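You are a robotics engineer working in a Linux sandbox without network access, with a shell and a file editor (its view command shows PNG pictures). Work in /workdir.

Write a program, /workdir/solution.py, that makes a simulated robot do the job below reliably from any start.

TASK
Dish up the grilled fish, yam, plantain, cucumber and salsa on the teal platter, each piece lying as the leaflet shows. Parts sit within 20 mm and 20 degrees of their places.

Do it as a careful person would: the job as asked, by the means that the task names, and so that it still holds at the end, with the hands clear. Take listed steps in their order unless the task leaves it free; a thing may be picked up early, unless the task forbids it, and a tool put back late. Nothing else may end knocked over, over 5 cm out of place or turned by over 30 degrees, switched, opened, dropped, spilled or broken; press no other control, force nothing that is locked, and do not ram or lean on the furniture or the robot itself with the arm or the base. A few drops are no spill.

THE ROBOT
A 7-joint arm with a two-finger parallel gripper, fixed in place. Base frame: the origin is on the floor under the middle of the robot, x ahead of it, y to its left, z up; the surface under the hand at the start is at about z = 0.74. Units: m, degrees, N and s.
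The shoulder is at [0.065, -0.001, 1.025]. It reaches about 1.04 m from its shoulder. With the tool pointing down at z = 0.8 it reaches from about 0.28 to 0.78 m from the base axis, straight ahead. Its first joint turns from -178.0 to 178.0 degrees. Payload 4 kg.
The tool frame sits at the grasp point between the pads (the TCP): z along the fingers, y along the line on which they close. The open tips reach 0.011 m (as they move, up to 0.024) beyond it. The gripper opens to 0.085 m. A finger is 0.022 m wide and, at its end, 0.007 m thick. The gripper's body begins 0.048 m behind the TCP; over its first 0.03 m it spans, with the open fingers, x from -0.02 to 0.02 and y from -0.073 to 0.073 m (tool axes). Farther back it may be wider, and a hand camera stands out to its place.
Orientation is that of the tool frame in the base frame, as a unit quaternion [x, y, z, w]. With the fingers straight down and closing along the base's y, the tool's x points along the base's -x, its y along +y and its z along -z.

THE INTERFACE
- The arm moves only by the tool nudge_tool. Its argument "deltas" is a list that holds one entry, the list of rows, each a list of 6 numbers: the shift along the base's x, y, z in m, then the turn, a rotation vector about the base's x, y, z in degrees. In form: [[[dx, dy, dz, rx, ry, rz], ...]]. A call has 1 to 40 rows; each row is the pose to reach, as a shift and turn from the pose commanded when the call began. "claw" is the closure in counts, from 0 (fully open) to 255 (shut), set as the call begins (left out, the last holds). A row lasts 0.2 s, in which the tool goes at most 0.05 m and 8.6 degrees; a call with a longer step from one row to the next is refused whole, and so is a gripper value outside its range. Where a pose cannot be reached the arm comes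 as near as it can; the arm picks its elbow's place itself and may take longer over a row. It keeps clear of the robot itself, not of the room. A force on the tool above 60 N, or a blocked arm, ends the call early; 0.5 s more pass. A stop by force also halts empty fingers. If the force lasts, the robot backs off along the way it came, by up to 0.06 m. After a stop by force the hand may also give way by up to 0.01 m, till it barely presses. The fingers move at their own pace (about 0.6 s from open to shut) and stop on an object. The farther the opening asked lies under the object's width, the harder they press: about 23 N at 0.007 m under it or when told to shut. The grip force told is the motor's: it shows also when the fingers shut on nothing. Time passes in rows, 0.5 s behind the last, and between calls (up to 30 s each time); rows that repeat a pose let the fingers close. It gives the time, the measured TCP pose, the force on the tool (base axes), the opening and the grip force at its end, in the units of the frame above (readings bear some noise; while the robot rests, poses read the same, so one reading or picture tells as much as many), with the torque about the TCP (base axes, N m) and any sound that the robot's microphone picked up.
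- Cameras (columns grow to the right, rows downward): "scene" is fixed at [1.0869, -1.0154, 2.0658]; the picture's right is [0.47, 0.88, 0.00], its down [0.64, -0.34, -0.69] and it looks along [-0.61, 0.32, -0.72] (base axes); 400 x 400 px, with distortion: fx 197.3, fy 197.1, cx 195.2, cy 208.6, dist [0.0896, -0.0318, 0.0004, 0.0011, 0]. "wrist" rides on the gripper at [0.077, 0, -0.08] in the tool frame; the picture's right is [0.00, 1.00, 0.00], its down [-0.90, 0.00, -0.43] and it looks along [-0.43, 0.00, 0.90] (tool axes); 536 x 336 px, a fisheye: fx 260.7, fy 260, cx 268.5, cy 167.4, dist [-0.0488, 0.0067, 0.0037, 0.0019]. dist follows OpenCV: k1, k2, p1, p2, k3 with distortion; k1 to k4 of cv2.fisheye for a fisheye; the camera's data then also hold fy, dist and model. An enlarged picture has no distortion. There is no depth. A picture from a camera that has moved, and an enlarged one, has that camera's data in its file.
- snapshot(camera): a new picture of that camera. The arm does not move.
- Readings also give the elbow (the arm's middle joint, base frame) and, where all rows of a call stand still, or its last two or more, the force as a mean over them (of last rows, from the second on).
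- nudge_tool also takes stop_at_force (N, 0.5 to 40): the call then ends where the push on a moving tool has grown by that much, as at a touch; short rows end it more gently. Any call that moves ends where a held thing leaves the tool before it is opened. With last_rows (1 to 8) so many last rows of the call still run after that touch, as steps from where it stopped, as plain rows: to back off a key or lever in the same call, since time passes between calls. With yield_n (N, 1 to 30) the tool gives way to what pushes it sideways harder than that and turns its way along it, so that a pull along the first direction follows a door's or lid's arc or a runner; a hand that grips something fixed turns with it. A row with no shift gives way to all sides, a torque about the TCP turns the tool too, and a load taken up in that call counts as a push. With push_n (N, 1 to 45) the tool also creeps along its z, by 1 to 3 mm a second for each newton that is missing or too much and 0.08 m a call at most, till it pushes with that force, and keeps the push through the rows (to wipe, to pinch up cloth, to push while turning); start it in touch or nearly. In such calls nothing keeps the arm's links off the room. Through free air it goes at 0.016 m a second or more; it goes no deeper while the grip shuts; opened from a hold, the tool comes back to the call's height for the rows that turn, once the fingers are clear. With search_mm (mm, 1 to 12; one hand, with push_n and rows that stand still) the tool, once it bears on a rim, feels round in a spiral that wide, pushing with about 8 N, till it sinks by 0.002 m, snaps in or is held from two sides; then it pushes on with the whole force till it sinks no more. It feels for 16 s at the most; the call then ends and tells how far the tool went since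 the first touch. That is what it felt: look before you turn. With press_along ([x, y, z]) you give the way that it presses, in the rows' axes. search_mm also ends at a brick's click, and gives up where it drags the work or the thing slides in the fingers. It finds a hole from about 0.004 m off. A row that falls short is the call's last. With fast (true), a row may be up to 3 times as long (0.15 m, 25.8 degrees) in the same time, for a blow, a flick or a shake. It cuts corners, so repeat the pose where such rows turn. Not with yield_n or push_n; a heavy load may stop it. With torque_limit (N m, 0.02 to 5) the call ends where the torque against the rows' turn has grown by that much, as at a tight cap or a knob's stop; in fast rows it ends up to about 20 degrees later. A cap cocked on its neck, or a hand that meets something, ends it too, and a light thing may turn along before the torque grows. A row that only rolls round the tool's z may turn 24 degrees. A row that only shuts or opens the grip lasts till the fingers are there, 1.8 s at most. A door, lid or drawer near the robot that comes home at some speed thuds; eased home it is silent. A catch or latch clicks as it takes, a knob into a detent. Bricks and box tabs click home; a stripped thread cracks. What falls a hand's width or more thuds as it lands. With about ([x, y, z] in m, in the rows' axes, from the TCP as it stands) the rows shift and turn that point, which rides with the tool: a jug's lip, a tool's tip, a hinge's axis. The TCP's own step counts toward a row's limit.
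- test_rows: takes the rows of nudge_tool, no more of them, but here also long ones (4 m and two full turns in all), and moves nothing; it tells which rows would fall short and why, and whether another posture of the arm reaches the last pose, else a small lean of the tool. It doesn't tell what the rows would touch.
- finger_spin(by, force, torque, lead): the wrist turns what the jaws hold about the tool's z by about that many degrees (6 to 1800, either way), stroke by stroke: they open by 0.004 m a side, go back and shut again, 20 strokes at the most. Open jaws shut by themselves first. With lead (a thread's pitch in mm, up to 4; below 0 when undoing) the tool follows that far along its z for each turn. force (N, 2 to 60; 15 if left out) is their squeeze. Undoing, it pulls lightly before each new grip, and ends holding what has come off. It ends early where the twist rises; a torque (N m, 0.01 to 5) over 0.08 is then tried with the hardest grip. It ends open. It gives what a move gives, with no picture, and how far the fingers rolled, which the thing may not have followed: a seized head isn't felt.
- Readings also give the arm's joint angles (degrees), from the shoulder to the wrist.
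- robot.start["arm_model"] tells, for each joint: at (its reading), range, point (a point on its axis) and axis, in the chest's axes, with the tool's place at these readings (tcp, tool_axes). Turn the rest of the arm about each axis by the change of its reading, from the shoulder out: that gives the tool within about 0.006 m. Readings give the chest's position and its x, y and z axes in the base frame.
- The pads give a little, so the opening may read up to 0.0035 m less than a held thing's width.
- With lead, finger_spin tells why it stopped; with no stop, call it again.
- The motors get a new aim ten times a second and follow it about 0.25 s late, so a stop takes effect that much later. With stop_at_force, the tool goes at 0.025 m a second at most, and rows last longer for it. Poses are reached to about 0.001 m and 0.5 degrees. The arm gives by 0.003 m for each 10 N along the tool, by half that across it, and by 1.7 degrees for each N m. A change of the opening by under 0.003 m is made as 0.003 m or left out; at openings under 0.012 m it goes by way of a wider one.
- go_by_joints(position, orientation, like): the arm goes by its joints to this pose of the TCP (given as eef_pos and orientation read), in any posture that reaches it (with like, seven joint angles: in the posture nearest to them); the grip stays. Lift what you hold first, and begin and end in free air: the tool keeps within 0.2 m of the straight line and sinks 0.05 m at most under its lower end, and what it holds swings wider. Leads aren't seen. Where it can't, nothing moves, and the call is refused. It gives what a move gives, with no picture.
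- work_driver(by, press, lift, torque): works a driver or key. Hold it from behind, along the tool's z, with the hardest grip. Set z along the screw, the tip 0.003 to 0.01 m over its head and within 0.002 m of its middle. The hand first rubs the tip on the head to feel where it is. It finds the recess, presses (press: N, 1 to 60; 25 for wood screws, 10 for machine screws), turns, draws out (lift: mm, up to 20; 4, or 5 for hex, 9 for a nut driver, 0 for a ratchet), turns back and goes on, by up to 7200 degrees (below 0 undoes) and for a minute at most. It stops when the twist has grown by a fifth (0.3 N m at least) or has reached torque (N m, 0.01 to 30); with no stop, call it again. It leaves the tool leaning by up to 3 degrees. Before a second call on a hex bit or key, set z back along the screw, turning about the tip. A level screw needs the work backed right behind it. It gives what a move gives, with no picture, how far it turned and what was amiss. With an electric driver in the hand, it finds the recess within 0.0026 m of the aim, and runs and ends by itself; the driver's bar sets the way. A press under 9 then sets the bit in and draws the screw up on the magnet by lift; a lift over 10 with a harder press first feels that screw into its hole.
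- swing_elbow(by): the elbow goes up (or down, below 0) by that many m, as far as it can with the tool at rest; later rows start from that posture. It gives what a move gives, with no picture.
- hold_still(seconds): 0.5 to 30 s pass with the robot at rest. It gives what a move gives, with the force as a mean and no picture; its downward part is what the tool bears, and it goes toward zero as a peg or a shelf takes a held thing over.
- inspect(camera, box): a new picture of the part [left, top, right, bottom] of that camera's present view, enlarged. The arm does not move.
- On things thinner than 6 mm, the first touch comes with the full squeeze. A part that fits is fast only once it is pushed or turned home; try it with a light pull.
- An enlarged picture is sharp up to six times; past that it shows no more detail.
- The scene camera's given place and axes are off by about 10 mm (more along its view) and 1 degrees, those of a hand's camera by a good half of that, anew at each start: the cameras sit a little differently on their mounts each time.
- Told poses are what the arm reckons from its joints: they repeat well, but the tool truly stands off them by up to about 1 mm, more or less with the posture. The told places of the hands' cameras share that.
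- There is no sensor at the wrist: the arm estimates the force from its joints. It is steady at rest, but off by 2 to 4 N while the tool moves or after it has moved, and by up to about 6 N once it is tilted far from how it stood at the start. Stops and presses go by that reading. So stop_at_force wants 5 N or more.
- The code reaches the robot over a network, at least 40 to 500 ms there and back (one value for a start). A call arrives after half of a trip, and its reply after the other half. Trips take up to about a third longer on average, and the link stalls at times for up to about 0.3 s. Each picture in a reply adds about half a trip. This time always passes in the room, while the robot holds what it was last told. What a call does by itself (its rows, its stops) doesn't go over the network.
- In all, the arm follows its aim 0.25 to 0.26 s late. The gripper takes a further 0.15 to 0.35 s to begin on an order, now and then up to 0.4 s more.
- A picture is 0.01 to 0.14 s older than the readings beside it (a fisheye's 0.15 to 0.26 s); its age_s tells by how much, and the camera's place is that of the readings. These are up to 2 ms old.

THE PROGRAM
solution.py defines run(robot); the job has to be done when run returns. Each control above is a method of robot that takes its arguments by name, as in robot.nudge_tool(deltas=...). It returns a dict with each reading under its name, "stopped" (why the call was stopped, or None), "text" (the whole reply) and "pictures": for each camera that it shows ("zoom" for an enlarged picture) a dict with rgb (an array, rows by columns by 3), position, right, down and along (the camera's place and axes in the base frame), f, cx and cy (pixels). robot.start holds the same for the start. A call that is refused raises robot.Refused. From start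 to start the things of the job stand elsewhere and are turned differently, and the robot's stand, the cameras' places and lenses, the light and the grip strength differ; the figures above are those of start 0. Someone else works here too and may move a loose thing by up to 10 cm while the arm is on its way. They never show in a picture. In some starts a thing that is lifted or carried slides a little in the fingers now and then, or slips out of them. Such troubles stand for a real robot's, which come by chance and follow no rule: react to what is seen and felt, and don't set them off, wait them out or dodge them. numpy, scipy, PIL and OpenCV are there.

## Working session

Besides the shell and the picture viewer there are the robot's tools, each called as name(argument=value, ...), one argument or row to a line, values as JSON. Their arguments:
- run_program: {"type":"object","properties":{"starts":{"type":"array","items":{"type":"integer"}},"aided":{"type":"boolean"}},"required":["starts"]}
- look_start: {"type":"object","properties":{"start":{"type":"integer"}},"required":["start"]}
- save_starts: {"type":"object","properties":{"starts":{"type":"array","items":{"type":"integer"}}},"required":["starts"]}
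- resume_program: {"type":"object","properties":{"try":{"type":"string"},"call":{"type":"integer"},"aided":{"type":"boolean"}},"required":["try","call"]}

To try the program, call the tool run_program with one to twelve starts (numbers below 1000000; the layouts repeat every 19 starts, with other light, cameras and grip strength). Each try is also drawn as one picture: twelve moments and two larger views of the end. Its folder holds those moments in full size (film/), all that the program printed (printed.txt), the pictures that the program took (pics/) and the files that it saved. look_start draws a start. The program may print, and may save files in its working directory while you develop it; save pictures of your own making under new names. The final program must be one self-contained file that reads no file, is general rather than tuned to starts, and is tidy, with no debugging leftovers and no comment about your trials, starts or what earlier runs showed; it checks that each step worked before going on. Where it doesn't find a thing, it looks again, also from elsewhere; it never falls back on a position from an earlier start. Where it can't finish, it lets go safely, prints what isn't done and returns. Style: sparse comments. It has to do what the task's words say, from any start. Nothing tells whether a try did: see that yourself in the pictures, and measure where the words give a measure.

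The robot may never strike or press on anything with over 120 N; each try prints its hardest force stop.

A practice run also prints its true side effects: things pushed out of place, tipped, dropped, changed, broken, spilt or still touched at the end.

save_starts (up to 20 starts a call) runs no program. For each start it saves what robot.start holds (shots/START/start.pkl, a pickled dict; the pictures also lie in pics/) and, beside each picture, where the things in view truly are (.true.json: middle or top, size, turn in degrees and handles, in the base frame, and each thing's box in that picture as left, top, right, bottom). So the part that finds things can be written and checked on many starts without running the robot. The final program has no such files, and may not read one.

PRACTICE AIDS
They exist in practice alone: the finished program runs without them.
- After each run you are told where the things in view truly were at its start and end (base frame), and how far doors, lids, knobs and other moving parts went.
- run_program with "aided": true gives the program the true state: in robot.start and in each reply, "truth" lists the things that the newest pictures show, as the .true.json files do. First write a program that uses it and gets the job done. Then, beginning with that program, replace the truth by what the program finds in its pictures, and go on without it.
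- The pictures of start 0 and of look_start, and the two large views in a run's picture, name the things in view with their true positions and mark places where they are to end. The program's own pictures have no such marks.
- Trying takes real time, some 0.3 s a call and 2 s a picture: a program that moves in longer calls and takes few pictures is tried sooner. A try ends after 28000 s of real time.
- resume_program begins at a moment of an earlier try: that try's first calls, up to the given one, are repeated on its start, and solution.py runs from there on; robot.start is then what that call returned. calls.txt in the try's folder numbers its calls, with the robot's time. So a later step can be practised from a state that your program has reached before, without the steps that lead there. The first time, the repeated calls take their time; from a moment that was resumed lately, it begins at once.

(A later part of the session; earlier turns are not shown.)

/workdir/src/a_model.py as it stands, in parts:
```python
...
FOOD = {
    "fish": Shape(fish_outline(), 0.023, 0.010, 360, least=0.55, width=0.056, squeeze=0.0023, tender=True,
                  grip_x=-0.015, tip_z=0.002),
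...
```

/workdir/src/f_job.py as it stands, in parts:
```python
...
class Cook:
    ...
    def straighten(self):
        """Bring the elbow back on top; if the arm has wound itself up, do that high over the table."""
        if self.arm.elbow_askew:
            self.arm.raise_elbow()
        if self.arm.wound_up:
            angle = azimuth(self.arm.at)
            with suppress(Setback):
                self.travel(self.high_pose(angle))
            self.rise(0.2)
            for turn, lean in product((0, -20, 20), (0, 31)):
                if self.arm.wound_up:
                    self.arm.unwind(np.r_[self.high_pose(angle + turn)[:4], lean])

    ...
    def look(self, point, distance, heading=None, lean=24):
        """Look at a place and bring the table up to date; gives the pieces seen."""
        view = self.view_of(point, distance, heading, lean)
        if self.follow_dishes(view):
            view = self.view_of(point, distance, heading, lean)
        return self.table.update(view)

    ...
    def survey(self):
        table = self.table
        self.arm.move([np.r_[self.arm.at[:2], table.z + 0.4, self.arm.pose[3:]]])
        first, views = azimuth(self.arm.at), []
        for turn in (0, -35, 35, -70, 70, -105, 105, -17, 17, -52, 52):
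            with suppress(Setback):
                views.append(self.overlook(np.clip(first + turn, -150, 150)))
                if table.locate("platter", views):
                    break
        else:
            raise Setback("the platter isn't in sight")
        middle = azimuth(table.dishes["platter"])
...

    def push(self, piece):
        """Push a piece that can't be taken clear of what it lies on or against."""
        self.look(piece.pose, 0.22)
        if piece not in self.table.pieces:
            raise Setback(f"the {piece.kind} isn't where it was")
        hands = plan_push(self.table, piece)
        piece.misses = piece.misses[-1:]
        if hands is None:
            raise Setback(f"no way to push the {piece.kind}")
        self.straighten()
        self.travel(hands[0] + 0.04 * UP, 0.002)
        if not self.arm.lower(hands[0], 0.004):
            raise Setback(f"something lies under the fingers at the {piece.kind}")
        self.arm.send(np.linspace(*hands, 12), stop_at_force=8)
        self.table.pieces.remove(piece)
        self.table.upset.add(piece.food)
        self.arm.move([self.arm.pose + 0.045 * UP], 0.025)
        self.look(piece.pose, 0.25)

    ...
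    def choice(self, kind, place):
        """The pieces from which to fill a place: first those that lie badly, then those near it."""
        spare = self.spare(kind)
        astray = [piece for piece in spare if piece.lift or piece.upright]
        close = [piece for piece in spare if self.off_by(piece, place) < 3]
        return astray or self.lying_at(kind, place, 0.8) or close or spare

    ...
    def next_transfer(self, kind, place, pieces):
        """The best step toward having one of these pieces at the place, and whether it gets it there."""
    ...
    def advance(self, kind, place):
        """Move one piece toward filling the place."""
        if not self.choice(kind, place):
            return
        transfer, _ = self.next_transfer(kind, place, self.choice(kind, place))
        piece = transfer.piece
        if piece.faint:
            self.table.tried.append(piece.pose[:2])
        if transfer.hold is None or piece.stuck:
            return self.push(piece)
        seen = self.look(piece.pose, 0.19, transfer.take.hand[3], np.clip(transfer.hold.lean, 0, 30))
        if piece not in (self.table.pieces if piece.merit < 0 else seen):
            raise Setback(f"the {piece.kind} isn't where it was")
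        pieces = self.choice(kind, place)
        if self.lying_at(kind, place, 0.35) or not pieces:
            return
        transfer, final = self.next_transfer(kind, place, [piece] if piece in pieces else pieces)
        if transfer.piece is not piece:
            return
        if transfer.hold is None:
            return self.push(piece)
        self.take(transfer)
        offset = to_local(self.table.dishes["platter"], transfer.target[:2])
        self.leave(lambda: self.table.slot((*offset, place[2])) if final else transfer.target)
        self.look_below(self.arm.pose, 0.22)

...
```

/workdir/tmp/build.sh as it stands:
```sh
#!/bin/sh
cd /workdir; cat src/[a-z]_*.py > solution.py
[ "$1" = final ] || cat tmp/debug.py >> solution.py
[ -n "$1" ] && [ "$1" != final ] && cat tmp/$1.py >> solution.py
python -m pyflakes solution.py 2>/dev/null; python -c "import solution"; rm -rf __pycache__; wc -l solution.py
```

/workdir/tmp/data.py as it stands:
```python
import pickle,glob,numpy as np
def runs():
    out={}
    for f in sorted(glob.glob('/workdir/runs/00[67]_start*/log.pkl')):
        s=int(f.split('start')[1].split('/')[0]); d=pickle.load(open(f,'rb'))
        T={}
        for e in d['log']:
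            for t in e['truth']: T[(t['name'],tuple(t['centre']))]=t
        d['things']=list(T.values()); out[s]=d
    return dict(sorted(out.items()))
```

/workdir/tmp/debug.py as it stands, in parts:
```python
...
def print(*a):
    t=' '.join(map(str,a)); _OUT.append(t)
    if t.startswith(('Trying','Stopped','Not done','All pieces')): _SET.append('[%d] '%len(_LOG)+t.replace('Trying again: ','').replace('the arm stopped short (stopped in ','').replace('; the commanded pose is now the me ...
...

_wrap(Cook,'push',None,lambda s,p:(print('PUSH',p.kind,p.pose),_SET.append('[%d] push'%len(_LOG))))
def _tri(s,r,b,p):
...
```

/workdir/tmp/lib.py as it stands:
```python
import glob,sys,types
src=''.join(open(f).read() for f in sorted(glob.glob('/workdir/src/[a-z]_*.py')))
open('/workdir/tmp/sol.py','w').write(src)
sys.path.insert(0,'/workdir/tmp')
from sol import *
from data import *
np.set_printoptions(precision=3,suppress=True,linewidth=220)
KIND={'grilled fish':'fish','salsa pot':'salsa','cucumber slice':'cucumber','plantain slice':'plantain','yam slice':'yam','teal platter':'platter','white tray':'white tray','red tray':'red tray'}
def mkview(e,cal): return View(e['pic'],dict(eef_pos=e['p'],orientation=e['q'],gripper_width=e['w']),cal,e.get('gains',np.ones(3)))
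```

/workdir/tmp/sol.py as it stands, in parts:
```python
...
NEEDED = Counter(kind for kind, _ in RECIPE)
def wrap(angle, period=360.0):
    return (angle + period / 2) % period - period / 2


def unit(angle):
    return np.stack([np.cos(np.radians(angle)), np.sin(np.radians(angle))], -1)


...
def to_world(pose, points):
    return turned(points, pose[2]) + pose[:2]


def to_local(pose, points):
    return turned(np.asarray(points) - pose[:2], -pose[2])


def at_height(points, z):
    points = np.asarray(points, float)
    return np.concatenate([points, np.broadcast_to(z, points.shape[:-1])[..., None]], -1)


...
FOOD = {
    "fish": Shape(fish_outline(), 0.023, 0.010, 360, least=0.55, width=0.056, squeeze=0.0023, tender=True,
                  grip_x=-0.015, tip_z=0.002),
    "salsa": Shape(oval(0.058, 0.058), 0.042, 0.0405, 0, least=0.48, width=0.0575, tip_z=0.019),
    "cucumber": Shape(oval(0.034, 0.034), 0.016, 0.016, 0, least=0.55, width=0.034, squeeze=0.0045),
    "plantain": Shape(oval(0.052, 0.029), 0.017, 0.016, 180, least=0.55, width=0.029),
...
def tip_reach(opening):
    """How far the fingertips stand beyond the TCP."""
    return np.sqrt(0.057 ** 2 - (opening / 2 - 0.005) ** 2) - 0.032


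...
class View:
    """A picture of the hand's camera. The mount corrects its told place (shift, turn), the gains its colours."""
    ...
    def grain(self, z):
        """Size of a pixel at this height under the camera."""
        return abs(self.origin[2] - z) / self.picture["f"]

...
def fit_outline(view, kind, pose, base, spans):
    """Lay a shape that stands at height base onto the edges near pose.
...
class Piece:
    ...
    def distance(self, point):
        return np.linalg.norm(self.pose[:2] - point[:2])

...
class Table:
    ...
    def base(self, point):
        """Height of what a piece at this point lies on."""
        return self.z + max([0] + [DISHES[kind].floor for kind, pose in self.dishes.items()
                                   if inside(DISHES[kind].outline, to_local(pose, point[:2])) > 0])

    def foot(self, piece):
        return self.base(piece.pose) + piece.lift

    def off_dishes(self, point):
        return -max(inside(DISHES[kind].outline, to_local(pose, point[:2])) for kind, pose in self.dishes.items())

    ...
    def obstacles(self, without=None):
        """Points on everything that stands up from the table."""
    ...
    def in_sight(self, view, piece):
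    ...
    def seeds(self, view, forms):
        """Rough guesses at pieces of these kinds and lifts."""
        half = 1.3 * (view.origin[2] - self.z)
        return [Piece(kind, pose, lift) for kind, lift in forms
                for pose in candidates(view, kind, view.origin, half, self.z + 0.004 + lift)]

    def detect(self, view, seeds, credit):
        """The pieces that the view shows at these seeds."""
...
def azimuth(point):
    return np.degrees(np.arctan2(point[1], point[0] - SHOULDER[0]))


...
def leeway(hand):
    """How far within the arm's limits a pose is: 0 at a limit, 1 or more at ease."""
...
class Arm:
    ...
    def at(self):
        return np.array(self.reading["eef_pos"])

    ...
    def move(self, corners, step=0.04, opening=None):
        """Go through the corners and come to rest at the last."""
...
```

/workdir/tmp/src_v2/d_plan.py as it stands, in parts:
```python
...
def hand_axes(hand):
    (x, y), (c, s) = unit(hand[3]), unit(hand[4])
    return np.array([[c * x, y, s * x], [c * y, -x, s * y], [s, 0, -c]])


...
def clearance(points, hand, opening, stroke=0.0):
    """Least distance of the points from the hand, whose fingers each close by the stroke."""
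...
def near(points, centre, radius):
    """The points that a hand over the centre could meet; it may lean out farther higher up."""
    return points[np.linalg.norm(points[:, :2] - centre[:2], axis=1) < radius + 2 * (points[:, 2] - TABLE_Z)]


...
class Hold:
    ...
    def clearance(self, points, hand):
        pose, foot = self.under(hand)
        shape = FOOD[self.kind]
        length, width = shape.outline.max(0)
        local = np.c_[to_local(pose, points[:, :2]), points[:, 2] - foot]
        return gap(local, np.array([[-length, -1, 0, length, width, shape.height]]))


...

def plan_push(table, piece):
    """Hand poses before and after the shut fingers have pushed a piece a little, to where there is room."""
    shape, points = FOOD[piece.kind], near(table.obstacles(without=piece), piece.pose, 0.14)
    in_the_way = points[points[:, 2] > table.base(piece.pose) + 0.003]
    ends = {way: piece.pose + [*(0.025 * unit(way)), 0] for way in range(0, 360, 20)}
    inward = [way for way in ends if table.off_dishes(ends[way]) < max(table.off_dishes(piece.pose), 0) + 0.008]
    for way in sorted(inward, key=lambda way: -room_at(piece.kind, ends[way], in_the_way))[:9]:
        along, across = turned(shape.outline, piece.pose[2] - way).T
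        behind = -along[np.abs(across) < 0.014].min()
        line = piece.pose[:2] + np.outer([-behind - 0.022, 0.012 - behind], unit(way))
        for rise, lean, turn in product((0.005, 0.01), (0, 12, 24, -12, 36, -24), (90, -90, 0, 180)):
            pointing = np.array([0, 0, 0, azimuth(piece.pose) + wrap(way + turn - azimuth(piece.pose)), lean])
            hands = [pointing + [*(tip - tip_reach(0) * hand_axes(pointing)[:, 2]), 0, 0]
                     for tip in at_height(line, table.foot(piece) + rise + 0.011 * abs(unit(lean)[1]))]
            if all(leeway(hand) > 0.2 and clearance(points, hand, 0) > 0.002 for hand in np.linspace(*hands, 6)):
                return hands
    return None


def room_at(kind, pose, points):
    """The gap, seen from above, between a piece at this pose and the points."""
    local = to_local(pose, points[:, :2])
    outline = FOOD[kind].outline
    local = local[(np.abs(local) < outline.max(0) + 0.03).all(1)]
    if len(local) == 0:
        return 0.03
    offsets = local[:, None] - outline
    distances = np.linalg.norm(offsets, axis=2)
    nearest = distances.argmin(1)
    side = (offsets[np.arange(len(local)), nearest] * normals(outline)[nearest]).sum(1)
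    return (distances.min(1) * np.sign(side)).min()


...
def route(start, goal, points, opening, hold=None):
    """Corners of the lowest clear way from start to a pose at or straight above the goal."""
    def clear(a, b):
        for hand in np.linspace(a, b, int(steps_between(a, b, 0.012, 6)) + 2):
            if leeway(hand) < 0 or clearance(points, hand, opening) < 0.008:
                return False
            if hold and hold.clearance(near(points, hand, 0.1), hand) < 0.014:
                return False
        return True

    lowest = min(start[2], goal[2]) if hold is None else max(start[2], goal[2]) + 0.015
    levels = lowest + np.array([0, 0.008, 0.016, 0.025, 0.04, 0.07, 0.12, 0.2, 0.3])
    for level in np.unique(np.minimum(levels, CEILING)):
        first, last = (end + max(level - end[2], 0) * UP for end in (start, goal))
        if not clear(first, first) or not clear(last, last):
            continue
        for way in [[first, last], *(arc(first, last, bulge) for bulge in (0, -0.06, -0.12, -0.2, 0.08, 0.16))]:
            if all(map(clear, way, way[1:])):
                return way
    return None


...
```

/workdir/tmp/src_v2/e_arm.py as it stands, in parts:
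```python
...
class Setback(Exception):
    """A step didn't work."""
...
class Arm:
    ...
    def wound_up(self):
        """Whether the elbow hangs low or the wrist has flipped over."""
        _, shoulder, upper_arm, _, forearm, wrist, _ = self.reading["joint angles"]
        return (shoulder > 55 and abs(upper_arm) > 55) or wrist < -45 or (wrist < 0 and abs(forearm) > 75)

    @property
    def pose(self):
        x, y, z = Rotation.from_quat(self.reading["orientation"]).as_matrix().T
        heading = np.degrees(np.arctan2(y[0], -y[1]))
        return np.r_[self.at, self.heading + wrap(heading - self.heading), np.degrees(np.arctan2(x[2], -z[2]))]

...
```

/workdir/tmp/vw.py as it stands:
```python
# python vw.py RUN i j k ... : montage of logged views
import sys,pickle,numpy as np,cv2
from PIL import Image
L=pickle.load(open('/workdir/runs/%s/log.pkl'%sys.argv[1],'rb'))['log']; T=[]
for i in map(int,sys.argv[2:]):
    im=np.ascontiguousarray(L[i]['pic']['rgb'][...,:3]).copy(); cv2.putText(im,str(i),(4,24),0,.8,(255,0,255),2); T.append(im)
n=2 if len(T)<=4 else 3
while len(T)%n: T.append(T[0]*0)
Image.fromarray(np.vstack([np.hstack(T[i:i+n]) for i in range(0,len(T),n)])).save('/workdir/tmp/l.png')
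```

```bash
cd /workdir; cat runs/058_start208/dbg.txt runs/058_start208/calls.txt; python - <<'E'
import pickle,os,numpy as np,sys
sys.path.insert(0,'tmp')
from lib import *
for s in sorted(map(int,os.listdir('shots'))):
    st=pickle.load(open(f'shots/{s}/start.pkl','rb'))
    class R: start=st
    a=Arm(R); p=a.pose; up=p.copy(); up[2]=1.14
    if s<19 or min(leeway(p),leeway(up))<.15: print(s,s%19,p,'az %.0f'%azimuth(p),'lee %.2f %.2f'%(leeway(p),leeway(up)),st['joint angles'])
E
```

```text
 elbow [-27.9, 24.5, -55.0] [-11.9, 18.5, -25.1]
Stopped: the platter isn't in sight
Not done: 2 x fish, 1 x salsa, 2 x cucumber, 5 x plantain, 4 x yam not in place
1 2.2 s nudge_tool
2 4.1 s swing_elbow
0 0 [  0.119   0.444   0.98  179.885   0.   ] az 82 lee 1.11 0.93 [81.9, 22.2, -0.6, 91.1, 0.2, 66.6, 97.4]
1 1 [  0.45    0.271   1.072 180.      0.   ] az 35 lee 0.45 0.45 [25.7, 23.5, -14.1, 72.8, 5.6, 84.4, 140.7]
2 2 [  0.418   0.19    1.072 180.      0.115] az 28 lee 0.33 0.33 [2.8, 16.2, -33.5, 85.5, 8.9, 81.0, 143.3]
3 3 [  0.276   0.398   1.036 180.      0.   ] az 62 lee 0.89 0.89 [61.0, 20.5, -0.4, 83.0, 0.1, 76.5, 118.6]
4 4 [  0.024   0.422   1.002 180.      0.   ] az 95 lee 0.90 0.76 [93.9, 18.1, -1.1, 93.1, 0.4, 68.9, 84.9]
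5 5 [  0.211   0.409   1.065 180.      0.   ] az 70 lee 0.87 0.84 [69.0, 17.4, -0.7, 82.2, 0.2, 80.5, 110.3]
6 6 [   0.333   -0.292    1.032 -180.       0.   ] az -47 lee 0.65 0.59 [-46.9, 13.6, 0.2, 93.3, -0.1, 73.0, -132.9]
7 7 [  0.445   0.117   1.016 180.      0.   ] az 17 lee 0.15 0.15 [-15.4, 20.0, -43.9, 94.0, 14.4, 71.8, 148.7]
8 8 [  0.053   0.456   1.063 180.115  -0.115] az 91 lee 1.01 0.99 [91.6, 20.2, 1.3, 78.4, -0.4, 81.5, 89.7]
9 9 [  0.081   0.419   1.025 180.115  -0.   ] az 87 lee 0.83 0.73 [87.2, 16.5, 0.3, 90.9, -0.1, 72.6, 93.2]
10 10 [  0.376   0.358   0.981 179.885   0.   ] az 49 lee 0.68 0.68 [43.4, 26.3, -7.7, 85.0, 3.6, 68.9, 128.4]
11 11 [ -0.055   0.415   1.061 180.      0.   ] az 106 lee 0.84 0.81 [89.5, 18.4, -22.3, 83.1, 6.9, 79.8, 68.0]
12 12 [  0.432   0.158   1.038 180.115   0.115] az 23 lee 0.25 0.25 [-4.1, 17.5, -36.0, 90.9, 10.5, 75.1, 146.8]
13 13 [  0.459   0.173   1.064 179.885  -0.115] az 23 lee 0.26 0.26 [-7.5, 23.5, -46.8, 81.3, 17.1, 82.4, 140.7]
14 14 [  0.45    0.096   1.085 180.115  -0.115] az 14 lee 0.10 0.10 [-28.1, 21.8, -60.9, 83.8, 19.0, 85.4, 147.5]
15 15 [  0.375   0.326   0.975 180.115  -0.   ] az 46 lee 0.63 0.63 [40.0, 23.6, -8.2, 90.3, 3.5, 66.3, 131.1]
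16 16 [  0.429   0.317   1.084 180.      0.   ] az 41 lee 0.54 0.54 [38.6, 24.3, -3.0, 68.4, 1.3, 87.3, 138.5]
17 17 [  0.141   0.468   1.02  180.     -0.   ] az 80 lee 1.20 0.92 [78.4, 24.1, -2.4, 80.5, 1.0, 75.5, 99.1]
18 18 [  0.156   0.433   1.042 180.115  -0.115] az 77 lee 0.95 0.90 [77.0, 18.9, -0.4, 84.1, 0.1, 76.7, 102.7]
200 10 [  0.537   0.083   0.975 180.      0.115] az 10 lee 0.03 0.03 [-21.3, 37.6, -54.8, 83.0, 31.0, 75.4, 144.5]
207 17 [  0.463   0.098   1.085 180.      0.   ] az 14 lee 0.10 0.10 [-30.7, 29.5, -73.6, 81.4, 28.3, 89.6, 139.1]
208 18 [  0.493   0.035   1.007 179.771   0.   ] az 5 lee -0.05 -0.05 [-30.5, 28.1, -53.6, 89.1, 23.1, 74.4, 153.7]
210 1 [  0.505   0.075   1.042 180.115  -0.   ] az 10 lee 0.02 0.02 [-28.2, 33.4, -65.2, 81.2, 30.1, 84.3, 143.9]
214 5 [  0.538   0.079   1.019 180.      0.   ] az 9 lee 0.02 0.02 [-21.4, 35.1, -54.9, 77.6, 28.4, 81.6, 147.5]
216 7 [  0.414   0.089   1.085 179.885   0.229] az 14 lee 0.10 0.10 [-41.1, 23.3, -79.1, 89.6, 22.6, 86.0, 141.2]
222 13 [  0.543   0.046   1.022 179.885  -0.115] az 5 lee -0.04 -0.04 [-26.1, 36.0, -57.5, 77.1, 30.1, 82.6, 150.0]
225 16 [  0.542   0.042   0.976 180.     -0.115] az 5 lee -0.05 -0.05 [-25.9, 37.1, -53.8, 83.1, 30.3, 75.1, 149.8]
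228 0 [  0.447   0.088   1.066 180.      0.   ] az 13 lee 0.08 0.08 [-31.5, 23.1, -64.5, 87.6, 20.9, 82.4, 146.1]
234 6 [  0.455  -0.005   1.053 179.885   0.   ] az -1 lee -0.14 -0.14 [124.9, -42.3, 81.9, 92.8, 41.8, 93.4, 137.2]
238 10 [  0.509   0.123   0.986 180.      0.   ] az 15 lee 0.12 0.12 [-16.2, 33.3, -52.0, 85.7, 26.8, 74.1, 141.4]
240 12 [  0.543   0.016   0.996 180.      0.   ] az 2 lee -0.10 -0.10 [-28.2, 35.4, -52.6, 80.8, 28.1, 77.4, 154.8]
253 6 [  0.504   0.007   1.013 179.771  -0.114] az 1 lee -0.11 -0.11 [-42.0, 49.4, -90.2, 86.2, 49.3, 92.4, 134.6]
258 11 [  0.445   0.116   1.017 180.      0.   ] az 17 lee 0.15 0.15 [-15.5, 19.9, -43.8, 94.0, 14.3, 72.0, 148.9]
263 16 [  0.543   0.028   1.022 180.      0.   ] az 3 lee -0.08 -0.08 [-29.0, 36.5, -59.1, 77.2, 31.0, 83.1, 151.5]
264 17 [  0.457   0.053   1.067 180.      0.   ] az 8 lee -0.01 -0.01 [-35.6, 23.1, -63.2, 86.9, 20.7, 82.7, 151.7]
266 0 [  0.451   0.093   1.085 180.      0.   ] az 13 lee 0.09 0.09 [-32.7, 26.2, -71.4, 83.7, 24.7, 87.6, 142.1]
272 6 [   0.504   -0.06     1.077 -180.       0.   ] az -8 lee -0.00 -0.00 [13.3, 19.9, 31.4, 78.8, -10.3, 84.1, -162.5]
280 14 [   0.528   -0.123    1.026 -179.656    0.115] az -15 lee 0.12 0.12 [9.2, 27.8, 39.2, 78.8, -17.4, 79.5, -149.9]
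283 17 [  0.547   0.092   0.983 180.      0.   ] az 11 lee 0.05 0.05 [-19.2, 38.5, -54.3, 79.6, 31.2, 77.5, 144.3]
287 2 [  0.489   0.068   1.041 180.      0.   ] az 9 lee 0.02 0.02 [-30.5, 30.6, -64.5, 84.4, 27.6, 82.2, 145.5]
291 6 [   0.525   -0.046    1.005 -180.       0.   ] az -6 lee -0.04 -0.04 [23.2, 27.5, 45.4, 85.4, -19.9, 75.3, -156.0]
295 10 [  0.454   0.071   1.044 180.      0.   ] az 10 lee 0.04 0.04 [-33.6, 24.9, -64.5, 90.1, 22.7, 79.5, 147.0]
```

```bash
cd /workdir; grep -v "stroke" runs/058_start285/dbg.txt | sed -n '28,62p' | cut -c1-200; grep -v "stroke" runs/058_start285/dbg.txt | grep -n "view 6[0-9]\|view 7[0-3]\|^TAKE" | head -22 | cut -c1-200; cd tmp; python vw.py 058_start285 8 9 10 12
```

```text
 view 7 n=14 c1 c0 p1/1 p1/-2 p2/-0 y2 s3 p1/-2 y2 p2/1 y1 f1/0 f1/0
 view 8 n=14 c1 c1 f2/0 f2/-0
TAKE t=84 fish [  0.6981   0.1777 315.3554] cost 5.1 hold [0.015 0.    0.   ] 0 0.0 hand [  0.6874   0.1882   0.7661 -44.6446   0.    ] open 0.0660
 hover 9 fish True e0.08 sh0.93 d3.3 err 29/1 32/1
Trying again: the fish has moved
 view 10 n=14 c1 c1 s2 f2/-0 f2/0 GONE fish[  0.6981   0.1777 315.3554]
 tri fish False 1 lift 0.0 3/0 true lift -0.4 T0
 tri fish True 2 lift 0.0 3/0 true lift -0.4 T0
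PUSH fish [  0.755    0.2339 314.8761]
 view 13 n=14 f2/-0 f3/0
 lower True [ 0.2604 -0.6111  0.1557] False
 view 14 n=14 f3/0 f3/0
 tri fish False 1 lift 0.0 3/0 true lift -0.4 T0
 tri fish True 2 lift 0.0 3/0 true lift -0.4 T0
PUSH fish [  0.7449   0.2338 302.325 ]
 view 17 n=14 f2/0 f3/0
 lower True [ 0.256  -0.1031 -0.1125] False
 view 18 n=14 f2/0 f3/0
 tri fish False 1 lift 0.0 3/-0 true lift -0.4 T0
 tri fish True 2 lift 0.0 3/-0 true lift -0.4 T0
PUSH fish [  0.7575   0.2315 295.5978]
 view 21 n=14 f2/0 f3/0
 lower True [-0.5479 -0.0069 -0.1455] False
 view 22 n=14 f3/0 f3/0
 tri fish False 1 lift 0.0 3/-0 true lift -0.4 T0
 tri fish True 2 lift 0.0 3/0 true lift -0.4 T0
PUSH fish [  0.7575   0.2318 295.1185]
 view 25 n=14 f2/0 f3/-0
 lower True [-0.2517  0.1138 -0.0455] False
 view 26 n=14 f3/0 f3/0
 tri fish False 1 lift 0.0 3/-0 true lift -0.4 T0
 tri fish True 2 lift 0.0 3/-0 true lift -0.4 T0
PUSH fish [  0.7571   0.2324 294.7989]
 view 29 n=14 f3/0 f3/-0
 lower True [-0.4193 -0.1074 -0.4455] False
30:TAKE t=84 fish [  0.6981   0.1777 315.3554] cost 5.1 hold [0.015 0.    0.   ] 0 0.0 hand [  0.6874   0.1882   0.7661 -44.6446   0.    ] open 0.0660
103:TAKE t=455 fish [  0.7234   0.1687 305.2011] cost 14.1 hold [0.019 0.    0.   ] 18 3.3 hand [  0.7124   0.1843   0.7705 -54.7989  18.    ] open 0.0630
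109: view 60 n=14 f3/0
112: view 61 n=14 f3/0
114: view 62 n=14 f2/1
118: view 65 n=14 f2/0
120: view 66 n=14 f2/0
123: view 69 n=14 c2 f2/-0
124:TAKE t=551 fish [  0.7388   0.2147 265.9174] cost 5.1 hold [ -0.0116   0.     180.    ] 12 0.9 hand [ 0.7396  0.2263  0.7679 85.9174 12.    ] open 0.0760
131: view 72 n=14 f2/0
132: view 73 n=14 c1 s1
133:TAKE t=596 salsa [0.5764 0.1077 0.    ] cost 0.5 hold [0. 0. 0.] 0 0.0 hand [ 0.5764  0.1077  0.7827 20.      0.    ] open 0.0775
141:TAKE t=624 cucumber [0.6731 0.0993 0.    ] cost 0.8 hold [0. 0. 0.] 0 0.0 hand [ 0.6731  0.0993  0.7717 10.      0.    ] open 0.0540
149:TAKE t=656 cucumber [0.6391 0.047  0.    ] cost 0.8 hold [0. 0. 0.] 0 0.0 hand [ 0.6391  0.047   0.7717 10.      0.    ] open 0.0540
157:TAKE t=686 plantain [ 0.1925  0.5964 46.1018] cost 1.8 hold [0. 0. 0.] 0 0.0 hand [ 0.1925  0.5964  0.7721 46.1018  0.    ] open 0.0490
165:TAKE t=715 plantain [ 0.2368  0.5523 46.6528] cost 3.9 hold [0.0036 0.     0.    ] 12 0.9 hand [ 0.2343  0.5496  0.7739 46.6528 12.    ] open 0.0490
173:TAKE t=744 plantain [ 0.1489  0.6405 43.8982] cost 2.0 hold [0. 0. 0.] 0 0.0 hand [ 0.1489  0.6405  0.7721 43.8982  0.    ] open 0.0490
181:TAKE t=777 plantain [  0.1727   0.5196 136.1018] cost 2.0 hold [0. 0. 0.] 0 0.0 hand [  0.1727   0.5196   0.7721 136.1018   0.    ] open 0.0490
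189:TAKE t=811 plantain [ 0.0914  0.5703 78.8564] cost 6.3 hold [-0.005  0.     0.   ] 0 2.8 hand [ 0.0924  0.5752  0.7741 78.8564  0.    ] open 0.0430
197:TAKE t=843 yam [0.3098 0.6071 0.    ] cost 1.5 hold [0. 0. 0.] 0 0.0 hand [  0.3098   0.6071   0.77   110.       0.    ] open 0.0660
207:TAKE t=874 yam [0.2875 0.6987 0.    ] cost 1.9 hold [0.003 0.    0.   ] 12 0.9 hand [ 0.2875  0.6957  0.7718 90.     12.    ] open 0.0660
215:TAKE t=906 yam [0.316  0.8637 0.    ] cost 4.3 hold [0.0077 0.     0.    ] 42 3.0 hand [ 0.3134  0.8565  0.7677 70.     42.    ] open 0.0660
```

View /workdir/tmp/l.png

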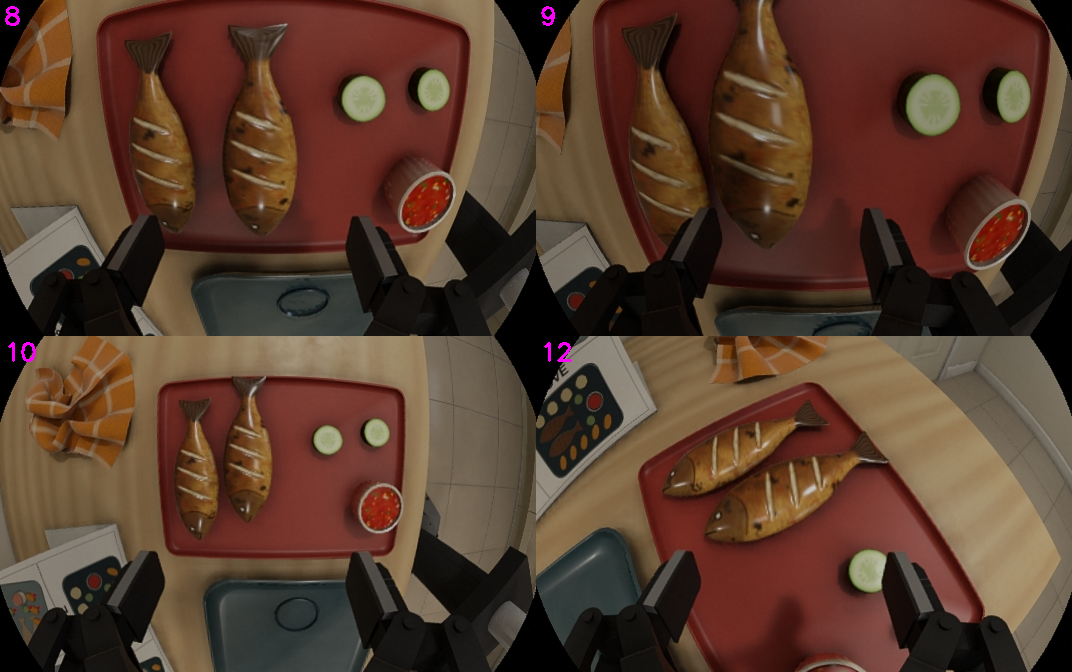

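```bash
cd /workdir; python - <<'E'
def sub(f,a,b):
    s=open(f).read(); assert s.count(a)==1,(f,a,s.count(a)); open(f,'w').write(s.replace(a,b))
f='src/d_plan.py'
s=open(f).read()
i,j=s.index('def plan_push('),s.index('def room_at(')
new='''def pushes(table, piece):
    """The pushes that keep a piece on the dishes and off its neighbours: the room gained, a point and the way."""
    shape, fish = FOOD[piece.kind], piece.kind == "fish"
    points = near(table.obstacles(without=piece), piece.pose, 0.14)
    points = points[points[:, 2] > table.base(piece.pose) + 0.003]

    def finger_room(pose):
        abreast = np.abs(to_local(pose, points[:, :2])[:, 0] - shape.grip_x) < (0.015 if fish else 1)
        return room_at(piece.kind, pose, points[abreast])

    room, least = finger_room(piece.pose), min(room_at(piece.kind, piece.pose, points), 0) - 0.006
    for ahead, way in product((0, -0.05, 0.065) if fish else (0,), range(0, 360, 20)):
        # Pushed off its middle, a piece turns about a point on the other side.
        lever = ahead * unit(way - piece.pose[2])[1]
        shift = 0.025 / (1 + (lever / 0.04) ** 2)
        end = piece.pose + [*(shift * unit(way)), np.degrees(shift * lever / 0.04 ** 2)]
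        if (table.off_dishes(end) < max(table.off_dishes(piece.pose), 0) + 0.008
                and room_at(piece.kind, end, points) > least):
            yield finger_room(end) - room, to_world(piece.pose, [shape.grip_x + ahead, 0]), way


def plan_push(table, pieces):
    """The piece best pushed a little, and the poses of the shut fingers before and after; None if there is none."""
    options = [(piece, *push) for piece in pieces for push in pushes(table, piece)]
    for piece, _, spot, way in sorted(options, key=lambda option: -option[1])[:40]:
        points = near(table.obstacles(without=piece), piece.pose, 0.14)
        along, across = to_local(np.r_[spot, way], to_world(piece.pose, FOOD[piece.kind].outline)).T
        line = spot + np.outer(along[np.abs(across) < 0.014].min() + [-0.019, 0.013], unit(way))
        for rise, lean, turn in product((0.005, 0.01), (0, 12, 24, -12, 36, -24), (90, -90, 0, 180)):
            pointing = np.array([0, 0, 0, azimuth(spot) + wrap(way + turn - azimuth(spot)), lean])
            hands = [pointing + [*(tip - tip_reach(0) * hand_axes(pointing)[:, 2]), 0, 0]
                     for tip in at_height(line, table.foot(piece) + rise + 0.011 * abs(unit(lean)[1]))]
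            if all(leeway(hand) > 0.2 and clearance(points, hand, 0) > 0.002 for hand in np.linspace(*hands, 6)):
                return piece, hands
    return None, None


'''
open(f,'w').write(s[:i]+new+s[j:])
sub(f,"            if leeway(hand) < 0 or clearance","            if leeway(hand) < limit or clearance")
sub(f,"    lowest = min(start[2], goal[2]) if hold","    limit = min(leeway(start) - 0.05, 0)\n    lowest = min(start[2], goal[2]) if hold")
f='src/e_arm.py'
sub(f,'''        """Whether the elbow hangs low or the wrist has flipped over."""
        _, shoulder, upper_arm, _, forearm, wrist, _ = self.reading["joint angles"]
        return (shoulder > 55 and abs(upper_arm) > 55) or wrist < -45 or (wrist < 0 and abs(forearm) > 75)
''','''        """Whether the shoulder faces away, the elbow hangs low or the wrist has flipped over."""
        waist, shoulder, upper_arm, _, forearm, wrist, _ = self.reading["joint angles"]
        return (abs(waist - azimuth(self.at)) > 90 or (shoulder > 55 and abs(upper_arm) > 55)
                or wrist < -45 or (wrist < 0 and abs(forearm) > 75))
''')
f='src/f_job.py'
sub(f,'''    def push(self, piece):
        """Push a piece that can't be taken clear of what it lies on or against."""
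        self.look(piece.pose, 0.22)
        if piece not in self.table.pieces:
            raise Setback(f"the {piece.kind} isn't where it was")
        hands = plan_push(self.table, piece)
        piece.misses = piece.misses[-1:]
        if hands is None:
            raise Setback(f"no way to push the {piece.kind}")
''','''    def push(self, pieces):
        """Push one of these pieces, which can't be taken, clear of what it lies on or against."""
        self.look(pieces[0].pose, 0.22)
        for piece in pieces:
            piece.misses = piece.misses[-1:]
        piece, hands = plan_push(self.table, [piece for piece in pieces if piece in self.table.pieces])
        if piece is None:
            raise Setback(f"no way to push the {pieces[0].kind}")
''')
sub(f,'''        if not self.choice(kind, place):
            return
        transfer, _ = self.next_transfer(kind, place, self.choice(kind, place))
        piece = transfer.piece
''','''        pieces = self.choice(kind, place)
        if not pieces:
            return
        transfer, _ = self.next_transfer(kind, place, pieces)
        piece = transfer.piece
''')
sub(f,'''        if transfer.hold is None or piece.stuck:
            return self.push(piece)
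''','''        if transfer.hold is None or piece.stuck:
            return self.push(pieces if piece in pieces and not piece.stuck else [piece])
''')
sub(f,'''        if transfer.piece is not piece:
            return
        if transfer.hold is None:
            return self.push(piece)
''','''        if transfer.piece is not piece or transfer.hold is None:
            return
''')
sub('tmp/debug.py',"print('PUSH',p.kind,p.pose)","print('PUSH',[(q.kind,q.pose) for q in p])")
E
grep -n "push" tmp/edge.py tmp/drop.py tmp/shift.py; cd tmp; cat > pushtest.py <<'E'
from lib import *
import pickle,time
L=pickle.load(open('/workdir/runs/058_start285/log.pkl','rb'))['log']
for i in (13,17,25,45):
    e=L[i]
    t=Table(z=e['z'],mount=e['mount'],dishes=e['dishes'],leaflet=e['leaflet'],pieces=[Piece(k,p,l) for k,p,l in e['pieces']],upset=e['upset'])
    F=[p for p in t.pieces if p.kind=='fish']; print(i,[p.pose for p in F])
    t0=time.time()
    for p in F: print('  ',[(round(g*1e3,1),int(to_local(p.pose,s)[0]*1e3),int(wrap(w-p.pose[2]))) for g,s,w in sorted(pushes(t,p),key=lambda o:-o[0])[:12]])
    p,h=plan_push(t,F); print('  ->',p and (F.index(p),[to_local(p.pose,x[:2])*1e3 for x in h],h[0]),time.time()-t0)
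E
python pushtest.py | sed 's/np.float64//g'
```

```text
13 [array([  0.755,   0.234, 314.876]), array([  0.728,   0.172, 314.325])]
   [((5.8), 50, 165), ((3.9), 50, 145), ((3.6), -15, 165), ((3.3), 50, -174), ((2.7), 50, 125), ((2.2), 50, 105), ((2.0), -65, 5), ((1.9), -15, -174), ((1.7), 50, 85), ((1.3), -65, -174), ((1.1), 50, 65), ((0.9), -15, 5)]
   [((22.4), -14, -94), ((21.7), -14, -114), ((17.1), -64, -54), ((16.6), -14, -74), ((16.1), -14, -134), ((15.9), -64, -74), ((15.1), -64, -94), ((14.5), -64, -114), ((13.6), -64, -134), ((11.5), -14, -14), ((10.8), -64, -154), ((8.8), -14, -154)]
  -> (1, [array([-93.839,  22.888]), array([-75.177,  -3.107])], array([  0.679,   0.255,   0.776, -10.   ,  24.   ])) 0.3002328872680664
17 [array([  0.745,   0.234, 302.325]), array([  0.729,   0.171, 314.005])]
   [((11.4), 49, 177), ((9.7), 49, 157), ((9.7), -64, 177), ((6.9), 49, 137), ((5.9), -64, 37), ((5.8), -15, 37), ((4.9), -15, -162), ((4.8), 49, 117), ((4.0), -64, 57), ((3.8), 49, 97), ((2.8), -64, 77), ((2.6), 49, 77)]
   [((24.4), -14, -94), ((23.2), -14, -74), ((21.9), -14, -114), ((16.9), -14, -134), ((16.9), -14, -34), ((16.0), -64, -54), ((14.8), -64, -74), ((14.0), -64, -94), ((13.4), -64, -114), ((13.0), -64, -134), ((10.9), -64, -154), ((10.0), -14, -154)]
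  -> (1, [array([-93.974,  22.737]), array([-75.167,  -3.153])], array([  0.68 ,   0.255,   0.776, -10.   ,  24.   ])) 0.38768768310546875
25 [array([  0.758,   0.232, 295.118]), array([  0.729,   0.171, 314.077])]
   [((2.2), -15, -155), ((1.8), 49, 44), ((0.4), 49, 64), ((-0.5), 49, 84), ((-1.0), -65, -155), ((-1.4), 49, 104), ((-1.4), 49, 24), ((-2.2), -15, 24), ((-2.6), 49, 124), ((-4.6), 49, 144), ((-4.6), -65, -175), ((-4.9), -65, 4)]
   [((23.8), -15, -114), ((22.7), -15, -94), ((19.2), -15, -134), ((17.0), -15, -74), ((15.3), -64, -134), ((14.6), -15, -34), ((14.1), -64, -114), ((13.9), -64, -54), ((13.5), -64, -94), ((13.4), -64, -154), ((13.3), -64, -74), ((12.7), -15, -154)]
  -> (1, [array([-80.087,  31.861]), array([-53.582,  13.931])], array([ 0.696,  0.251,  0.776, 10.   , 24.   ])) 0.36112022399902344
45 [array([  0.768,   0.223, 287.521]), array([  0.724,   0.17 , 307.118])]
   [((7.9), -64, 12), ((4.5), 50, -47), ((4.3), 50, 32), ((2.2), -15, -147), ((1.9), -64, -147), ((1.5), 50, 52), ((-0.6), 50, 72), ((-1.3), 50, 92), ((-1.4), 50, -7), ((-1.7), -64, -127), ((-2.9), 50, 112), ((-3.2), -15, -7)]
   [((18.1), -14, -67), ((18.0), -14, -127), ((18.0), -14, -107), ((18.0), -14, -87), ((16.4), -64, -147), ((15.7), -14, -147), ((15.1), -64, -127), ((14.3), -64, -107), ((13.8), -64, -87), ((13.5), -64, -67), ((13.5), -64, -47), ((10.3), -64, -167)]
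  -> (1, [array([-67.074,  41.21 ]), array([-65.466,   9.25 ])], array([ 0.717,  0.248,  0.774, 40.   ,  0.   ])) 0.3875572681427002
```

```bash
cd /workdir; tmp/build.sh; awk '$4=="snapshot"{n++; if(n==11) print}' runs/058_start285/calls.txt; cd tmp; cat > sharp.py <<'E'
from lib import *
import pickle,json,os
R=[]
for s in sorted(map(int,os.listdir('/workdir/shots'))):
    st=pickle.load(open(f'/workdir/shots/{s}/start.pkl','rb'))
    T=json.load(open(f'/workdir/shots/{s}/pics/000_wrist.true.json'))['things']
    v=View(st['pictures']['wrist'],st,np.zeros(6),np.ones(3))
    g=np.float32(v.rgb[...,1]); lap=g-cv2.GaussianBlur(g,(0,0),1.5)
    m=(g>90)&(g<220); noise=1.48*np.median(np.abs(lap[m]))
    def grad(sig):
        b=cv2.GaussianBlur(g,(0,0),sig) if sig else g
        return np.hypot(cv2.Sobel(b,-1,1,0),cv2.Sobel(b,-1,0,1))
    a,b=grad(0),grad(2); sh=np.percentile(a[200:,100:436],99.5)/np.percentile(b[200:,100:436],99.5)
    t=Table(); M={}
    for x in T:
        k=KIND.get(x['name'])
        if k in FOOD:
            p=Piece(k,np.r_[x['centre'][:2],x['yaw']])
            if t.in_sight(v,p):
                _,sc,_=fit_outline(v,k,p.pose,x['centre'][2]-FOOD[k].height/2,(0.012,0.004,0.001)); M.setdefault(k,[]).append(sc-FOOD[k].least)
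    R.append((s,noise,sh,np.median(g[m]),{k:round(float(np.mean(x)),2) for k,x in M.items()}))
A=np.array([r[1:3] for r in R]); print(np.percentile(A,[0,5,25,50,75,95,100],axis=0).T)
print('noisy'); [print('%d %.1f %.2f %d'%r[:4],r[4]) for r in sorted(R,key=lambda r:-r[1])[:7]]
print('blurry'); [print('%d %.1f %.2f %d'%r[:4],r[4]) for r in sorted(R,key=lambda r:r[2])[:9]]
for k in NEEDED:
    x=sorted((r[4][k],r[0]) for r in R if k in r[4]); print(k,len(x),x[:6],x[len(x)//2][0])
E
python sharp.py
```

```text
1678 solution.py
32 102.0 s snapshot
[[1.213 1.373 1.647 1.935 2.464 3.035 3.431]
 [1.724 1.853 2.043 2.244 2.41  2.652 2.843]]
noisy
57 3.4 2.54 173 {'fish': 0.02, 'cucumber': 0.36, 'salsa': 0.25}
272 3.2 2.76 145 {'fish': 0.0, 'yam': 0.18, 'plantain': 0.25, 'salsa': 0.33}
244 3.2 2.45 173 {'fish': -0.05, 'yam': 0.17, 'salsa': 0.22}
278 3.1 2.26 151 {'yam': 0.23}
250 3.1 2.23 179 {'fish': 0.03, 'yam': 0.18, 'plantain': 0.24, 'salsa': 0.21}
3 3.0 1.87 141 {'yam': 0.17, 'plantain': 0.17}
219 3.0 2.40 168 {'yam': 0.25, 'plantain': 0.3}
blurry
295 1.4 1.72 143 {'fish': 0.01, 'cucumber': 0.32, 'salsa': 0.15}
262 1.7 1.74 156 {'yam': 0.23, 'plantain': 0.2}
252 1.3 1.78 152 {'plantain': 0.23}
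233 2.2 1.82 128 {'yam': 0.13, 'plantain': 0.17}
215 1.6 1.83 172 {'fish': 0.11, 'cucumber': 0.35, 'salsa': 0.22}
206 1.9 1.85 129 {'fish': -0.03, 'yam': 0.06, 'plantain': 0.17, 'salsa': 0.08}
256 1.3 1.85 165 {'yam': 0.12, 'plantain': 0.25}
3 3.0 1.87 141 {'yam': 0.17, 'plantain': 0.17}
267 1.4 1.87 168 {'yam': 0.19, 'plantain': 0.3}
fish 42 [(-0.07, 208), (-0.05, 244), (-0.03, 206), (-0.02, 241), (-0.01, 2), (-0.01, 204)] 0.04
salsa 52 [(0.04, 277), (0.06, 16), (0.08, 206), (0.09, 246), (0.11, 221), (0.13, 2)] 0.21
cucumber 40 [(0.17, 274), (0.17, 275), (0.22, 276), (0.27, 204), (0.27, 216), (0.27, 257)] 0.33
plantain 74 [(0.07, 2), (0.15, 268), (0.17, 3), (0.17, 206), (0.17, 233), (0.17, 242)] 0.25
yam 81 [(-0.25, 15), (0.02, 274), (0.06, 206), (0.06, 246), (0.06, 273), (0.08, 16)] 0.19
```

resume_program(
  try="058_start285",
  call=32,
  aided=true,
)

```text
start 285: the program ran to its end; ended at 115 s after 8 calls; force stops 0; side effects: none; picture: runs/059_start285/film.png
truly, at the start (base frame, m): teal platter middle [0.437, 0.373, 0.749], turned -46.0 degrees; grilled fish middle [0.754, 0.236, 0.755], turned -45.0 degrees; grilled fish middle [0.697, 0.179, 0.755], turned -45.0 degrees; yam slice middle [0.287, 0.7, 0.753], turned 42.0 degrees; yam slice middle [0.351, 0.663, 0.753], turned -137.0 degrees; yam slice middle [0.315, 0.865, 0.749], turned -11.0 degrees; yam slice middle [0.309, 0.609, 0.753], turned 47.0 degrees; plantain slice middle [0.148, 0.642, 0.752], turned 45.0 degrees; plantain slice middle [0.192, 0.598, 0.752], turned 45.0 degrees; plantain slice middle [0.236, 0.554, 0.752], turned 45.0 degrees; plantain slice middle [0.091, 0.573, 0.752], turned -101.0 degrees; plantain slice middle [0.172, 0.521, 0.752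], turned -45.0 degrees; cucumber slice middle [0.672, 0.1, 0.752], turned 140.0 degrees; salsa pot middle [0.576, 0.109, 0.765], turned -104.0 degrees; white tray middle [0.218, 0.624, 0.746], turned -45.0 degrees
truly, at the end (base frame, m): teal platter middle [0.437, 0.373, 0.749], turned -46.0 degrees; grilled fish middle [0.754, 0.236, 0.755], turned -45.0 degrees; grilled fish middle [0.727, 0.174, 0.755], turned -46.0 degrees; yam slice middle [0.287, 0.7, 0.753], turned 42.0 degrees; yam slice middle [0.351, 0.663, 0.753], turned -137.0 degrees; yam slice middle [0.315, 0.865, 0.749], turned -11.0 degrees; yam slice middle [0.309, 0.609, 0.753], turned 47.0 degrees; plantain slice middle [0.148, 0.642, 0.752], turned 45.0 degrees; plantain slice middle [0.192, 0.598, 0.752], turned 45.0 degrees; plantain slice middle [0.236, 0.554, 0.752], turned 45.0 degrees; plantain slice middle [0.091, 0.573, 0.752], turned -101.0 degrees; plantain slice middle [0.172, 0.521, 0.752], turned -45.0 degrees; cucumber slice middle [0.672, 0.1, 0.752], turned 140.0 degrees; cucumber slice middle [0.638, 0.048, 0.752], turned -45.0 degrees; salsa pot middle [0.576, 0.109, 0.765], turned -104.0 degrees; red tray middle [0.68, 0.161, 0.746], turned -45.0 degrees
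[0] Stopped: arm stopped short (out of reach); [0] Not done: 2 x fish, 1 x salsa, 2 x cucumber, 5 x plantain, 4 x yam not
cpu 0 takes 0 TRUE no truth
```

```bash
cd /workdir/tmp; cat > fishsc.py <<'E'
from lib import *
import pickle,sys,glob
from multiprocessing import Pool
cv2.setNumThreads(1)
def one(f):
    L=pickle.load(open(f,'rb'))['log']; out=[]
    e=L[9]; t=Table(z=e['z'],mount=e['mount'],dishes=e['dishes'],leaflet=e['leaflet'],spread=.5)
    for n in list(range(0,min(len(L),70),3)):
        e=L[n]
        if e['hold']: continue
        v=mkview({**e,'gains':L[9].get('gains',np.ones(3))},t.mount)
        T=[np.r_[x['centre'][:2],x['yaw']] for x in e['truth'] if x['name']=='grilled fish']
        found=list(t.detect(v,t.seeds(v,[('fish',0)]),0.3))
        for p in found:
            d=min([(p.distance(x),abs(wrap(p.pose[2]-x[2]))) for x in T]+[(1,0)])
            out.append((f.split('/')[-2],n,p.merit+FOOD['fish'].least,'T' if d[0]<.01 and d[1]<8 else 'near' if d[0]<.05 else 'F',v.grain(.75),d[0]))
    return out
if __name__=='__main__':
    fs=[f for f in sorted(glob.glob('/workdir/runs/05[18]_*/log.pkl')) if '208' not in f and '051_start57' not in f]
    with Pool() as P: R=sum(P.map(one,fs),[])
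    for c in ('T','near','F'):
        x=sorted(r[2] for r in R if r[3]==c); print(c,len(x),np.percentile(x,[0,1,5,25,50,75,95,99,100]) if x else '')
    print([(r[0],r[1],round(r[2],2),r[3],round(r[5],3)) for r in sorted(R,key=lambda r:-r[2]) if r[3]!='T'][:14])
E
time OMP_NUM_THREADS=1 timeout 560 python fishsc.py | sed 's/np.float[0-9]*//g'
```

```text
T 129 [0.553 0.567 0.606 0.691 0.766 0.829 0.87  0.886 0.892]
near 8 [0.271 0.277 0.303 0.363 0.378 0.401 0.429 0.432 0.433]
F 364 [0.251 0.251 0.253 0.274 0.304 0.325 0.367 0.387 0.404]
[('051_start29', 12, (0.43), 'near', (0.039)), ('051_start42', 51, (0.42), 'near', (0.029)), ('058_start57', 48, (0.4), 'F', (0.092)), ('051_start42', 21, (0.39), 'near', (0.03)), ('051_start29', 0, (0.39), 'F', (0.644)), ('051_start42', 6, (0.39), 'F', (0.647)), ('058_start230', 3, (0.39), 'F', (0.187)), ('058_start57', 48, (0.39), 'near', (0.027)), ('058_start255', 12, (0.39), 'F', (0.132)), ('058_start57', 69, (0.38), 'F', (0.071)), ('051_start42', 0, (0.38), 'F', (0.645)), ('051_start29', 3, (0.38), 'F', (0.642)), ('051_start37', 3, (0.38), 'F', (0.197)), ('058_start57', 69, (0.38), 'F', (0.251))]
real	0m54.901s
user	1m27.541s
sys	0m1.117s
```

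```bash
cd /workdir; python - <<'E'
def sub(f,a,b):
    s=open(f).read(); assert s.count(a)==1,(f,a,s.count(a)); open(f,'w').write(s.replace(a,b))
sub('src/a_model.py',"360, least=0.55, width=0.056","360, least=0.5, width=0.056")
sub('src/f_job.py',"        self.arm.move([np.r_[self.arm.at[:2], table.z + 0.4, self.arm.pose[3:]]])\n","        with suppress(Setback):\n            self.rise(0.4)\n")
E
tmp/build.sh; sed -n '/def survey/,/def take_in/p' src/f_job.py
```

```text
1679 solution.py
    def survey(self):
        table = self.table
        with suppress(Setback):
            self.rise(0.4)
        first, views = azimuth(self.arm.at), []
        for turn in (0, -35, 35, -70, 70, -105, 105, -17, 17, -52, 52):
            with suppress(Setback):
                views.append(self.overlook(np.clip(first + turn, -150, 150)))
                if table.locate("platter", views):
                    break
        else:
            raise Setback("the platter isn't in sight")
        middle = azimuth(table.dishes["platter"])
        for turn in sorted((-36, 0, 40), key=lambda turn: abs(middle + turn - self.arm.heading)):
            with suppress(Setback):
                views.append(self.overlook(middle + turn))
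        self.take_in(views)
        for turn in (62, 20, -20, -58):
            if len(table.dishes) < len(DISHES):
                with suppress(Setback):
                    views.append(self.overlook(middle + turn))
                    self.take_in(views)
        marks = [piece.pose[:2] for piece in table.pieces if 0.35 < radius_of(piece.pose) < 0.7]
        if marks:
            crowd = max(marks, key=lambda mark: np.exp(-np.sum((marks - mark) ** 2, 1) / 0.02).sum())
            for turn, lean in ((-100, 0), (0, 18), (100, 0)):
                with suppress(Setback):
                    views.append(self.view_of(crowd, 0.24, azimuth(crowd) + turn, lean))
                    table.update(views[-1])
                    table.calibrate()
            self.take_in(views)
        self.clear_doubts()
        self.find_again("platter")

    def take_in(self, views):
```

resume_program(
  try="058_start285",
  call=32,
  aided=true,
)

```text
start 285: the program ran to its end; ended at 746 s after 276 calls; force stops 0; side effects: none; picture: runs/060_start285/film.png
truly, at the start (base frame, m): teal platter middle [0.437, 0.373, 0.749], turned -46.0 degrees; grilled fish middle [0.754, 0.236, 0.755], turned -45.0 degrees; grilled fish middle [0.697, 0.179, 0.755], turned -45.0 degrees; yam slice middle [0.287, 0.7, 0.753], turned 42.0 degrees; yam slice middle [0.351, 0.663, 0.753], turned -137.0 degrees; yam slice middle [0.315, 0.865, 0.749], turned -11.0 degrees; yam slice middle [0.309, 0.609, 0.753], turned 47.0 degrees; plantain slice middle [0.148, 0.642, 0.752], turned 45.0 degrees; plantain slice middle [0.192, 0.598, 0.752], turned 45.0 degrees; plantain slice middle [0.236, 0.554, 0.752], turned 45.0 degrees; plantain slice middle [0.091,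 0.573, 0.752], turned -101.0 degrees; plantain slice middle [0.172, 0.521, 0.752], turned -45.0 degrees; cucumber slice middle [0.672, 0.1, 0.752], turned 140.0 degrees; salsa pot middle [0.576, 0.109, 0.765], turned -104.0 degrees; white tray middle [0.218, 0.624, 0.746], turned -45.0 degrees
truly, at the end (base frame, m): teal platter middle [0.437, 0.373, 0.749], turned -46.0 degrees; grilled fish middle [0.421, 0.443, 0.757], turned -45.0 degrees; grilled fish middle [0.365, 0.39, 0.757], turned -46.0 degrees; yam slice middle [0.481, 0.463, 0.755], turned 16.0 degrees; yam slice middle [0.579, 0.361, 0.755], turned -142.0 degrees; yam slice middle [0.53, 0.412, 0.755], turned -66.0 degrees; yam slice middle [0.431, 0.514, 0.755], turned -9.0 degrees; plantain slice middle [0.328, 0.347, 0.754], turned 5.0 degrees; plantain slice middle [0.37, 0.305, 0.754], turned 6.0 degrees; plantain slice middle [0.452, 0.221, 0.754], turned -173.0 degrees; plantain slice middle [0.412, 0.263, 0.754], turned -174.0 degrees; cucumber slice middle [0.517, 0.355, 0.754], turned -156.0 degrees; cucumber slice middle [0.449, 0.291, 0.754], turned -51.0 degrees; salsa pot middle [0.515, 0.291, 0.767], turned -100.0 degrees; red tray middle [0.68, 0.161, 0.746], turned -45.0 degrees
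[8] push; [63] something lies under yam; [75] All pieces lie on platter as leaflet shows.
cpu 89 takes 15 TRUE f4/1 f7/0 s2 c3 c2 p3/-1 p3/-1 p3/0 p3/0 p2/1 y2 y3 y2 y2
```

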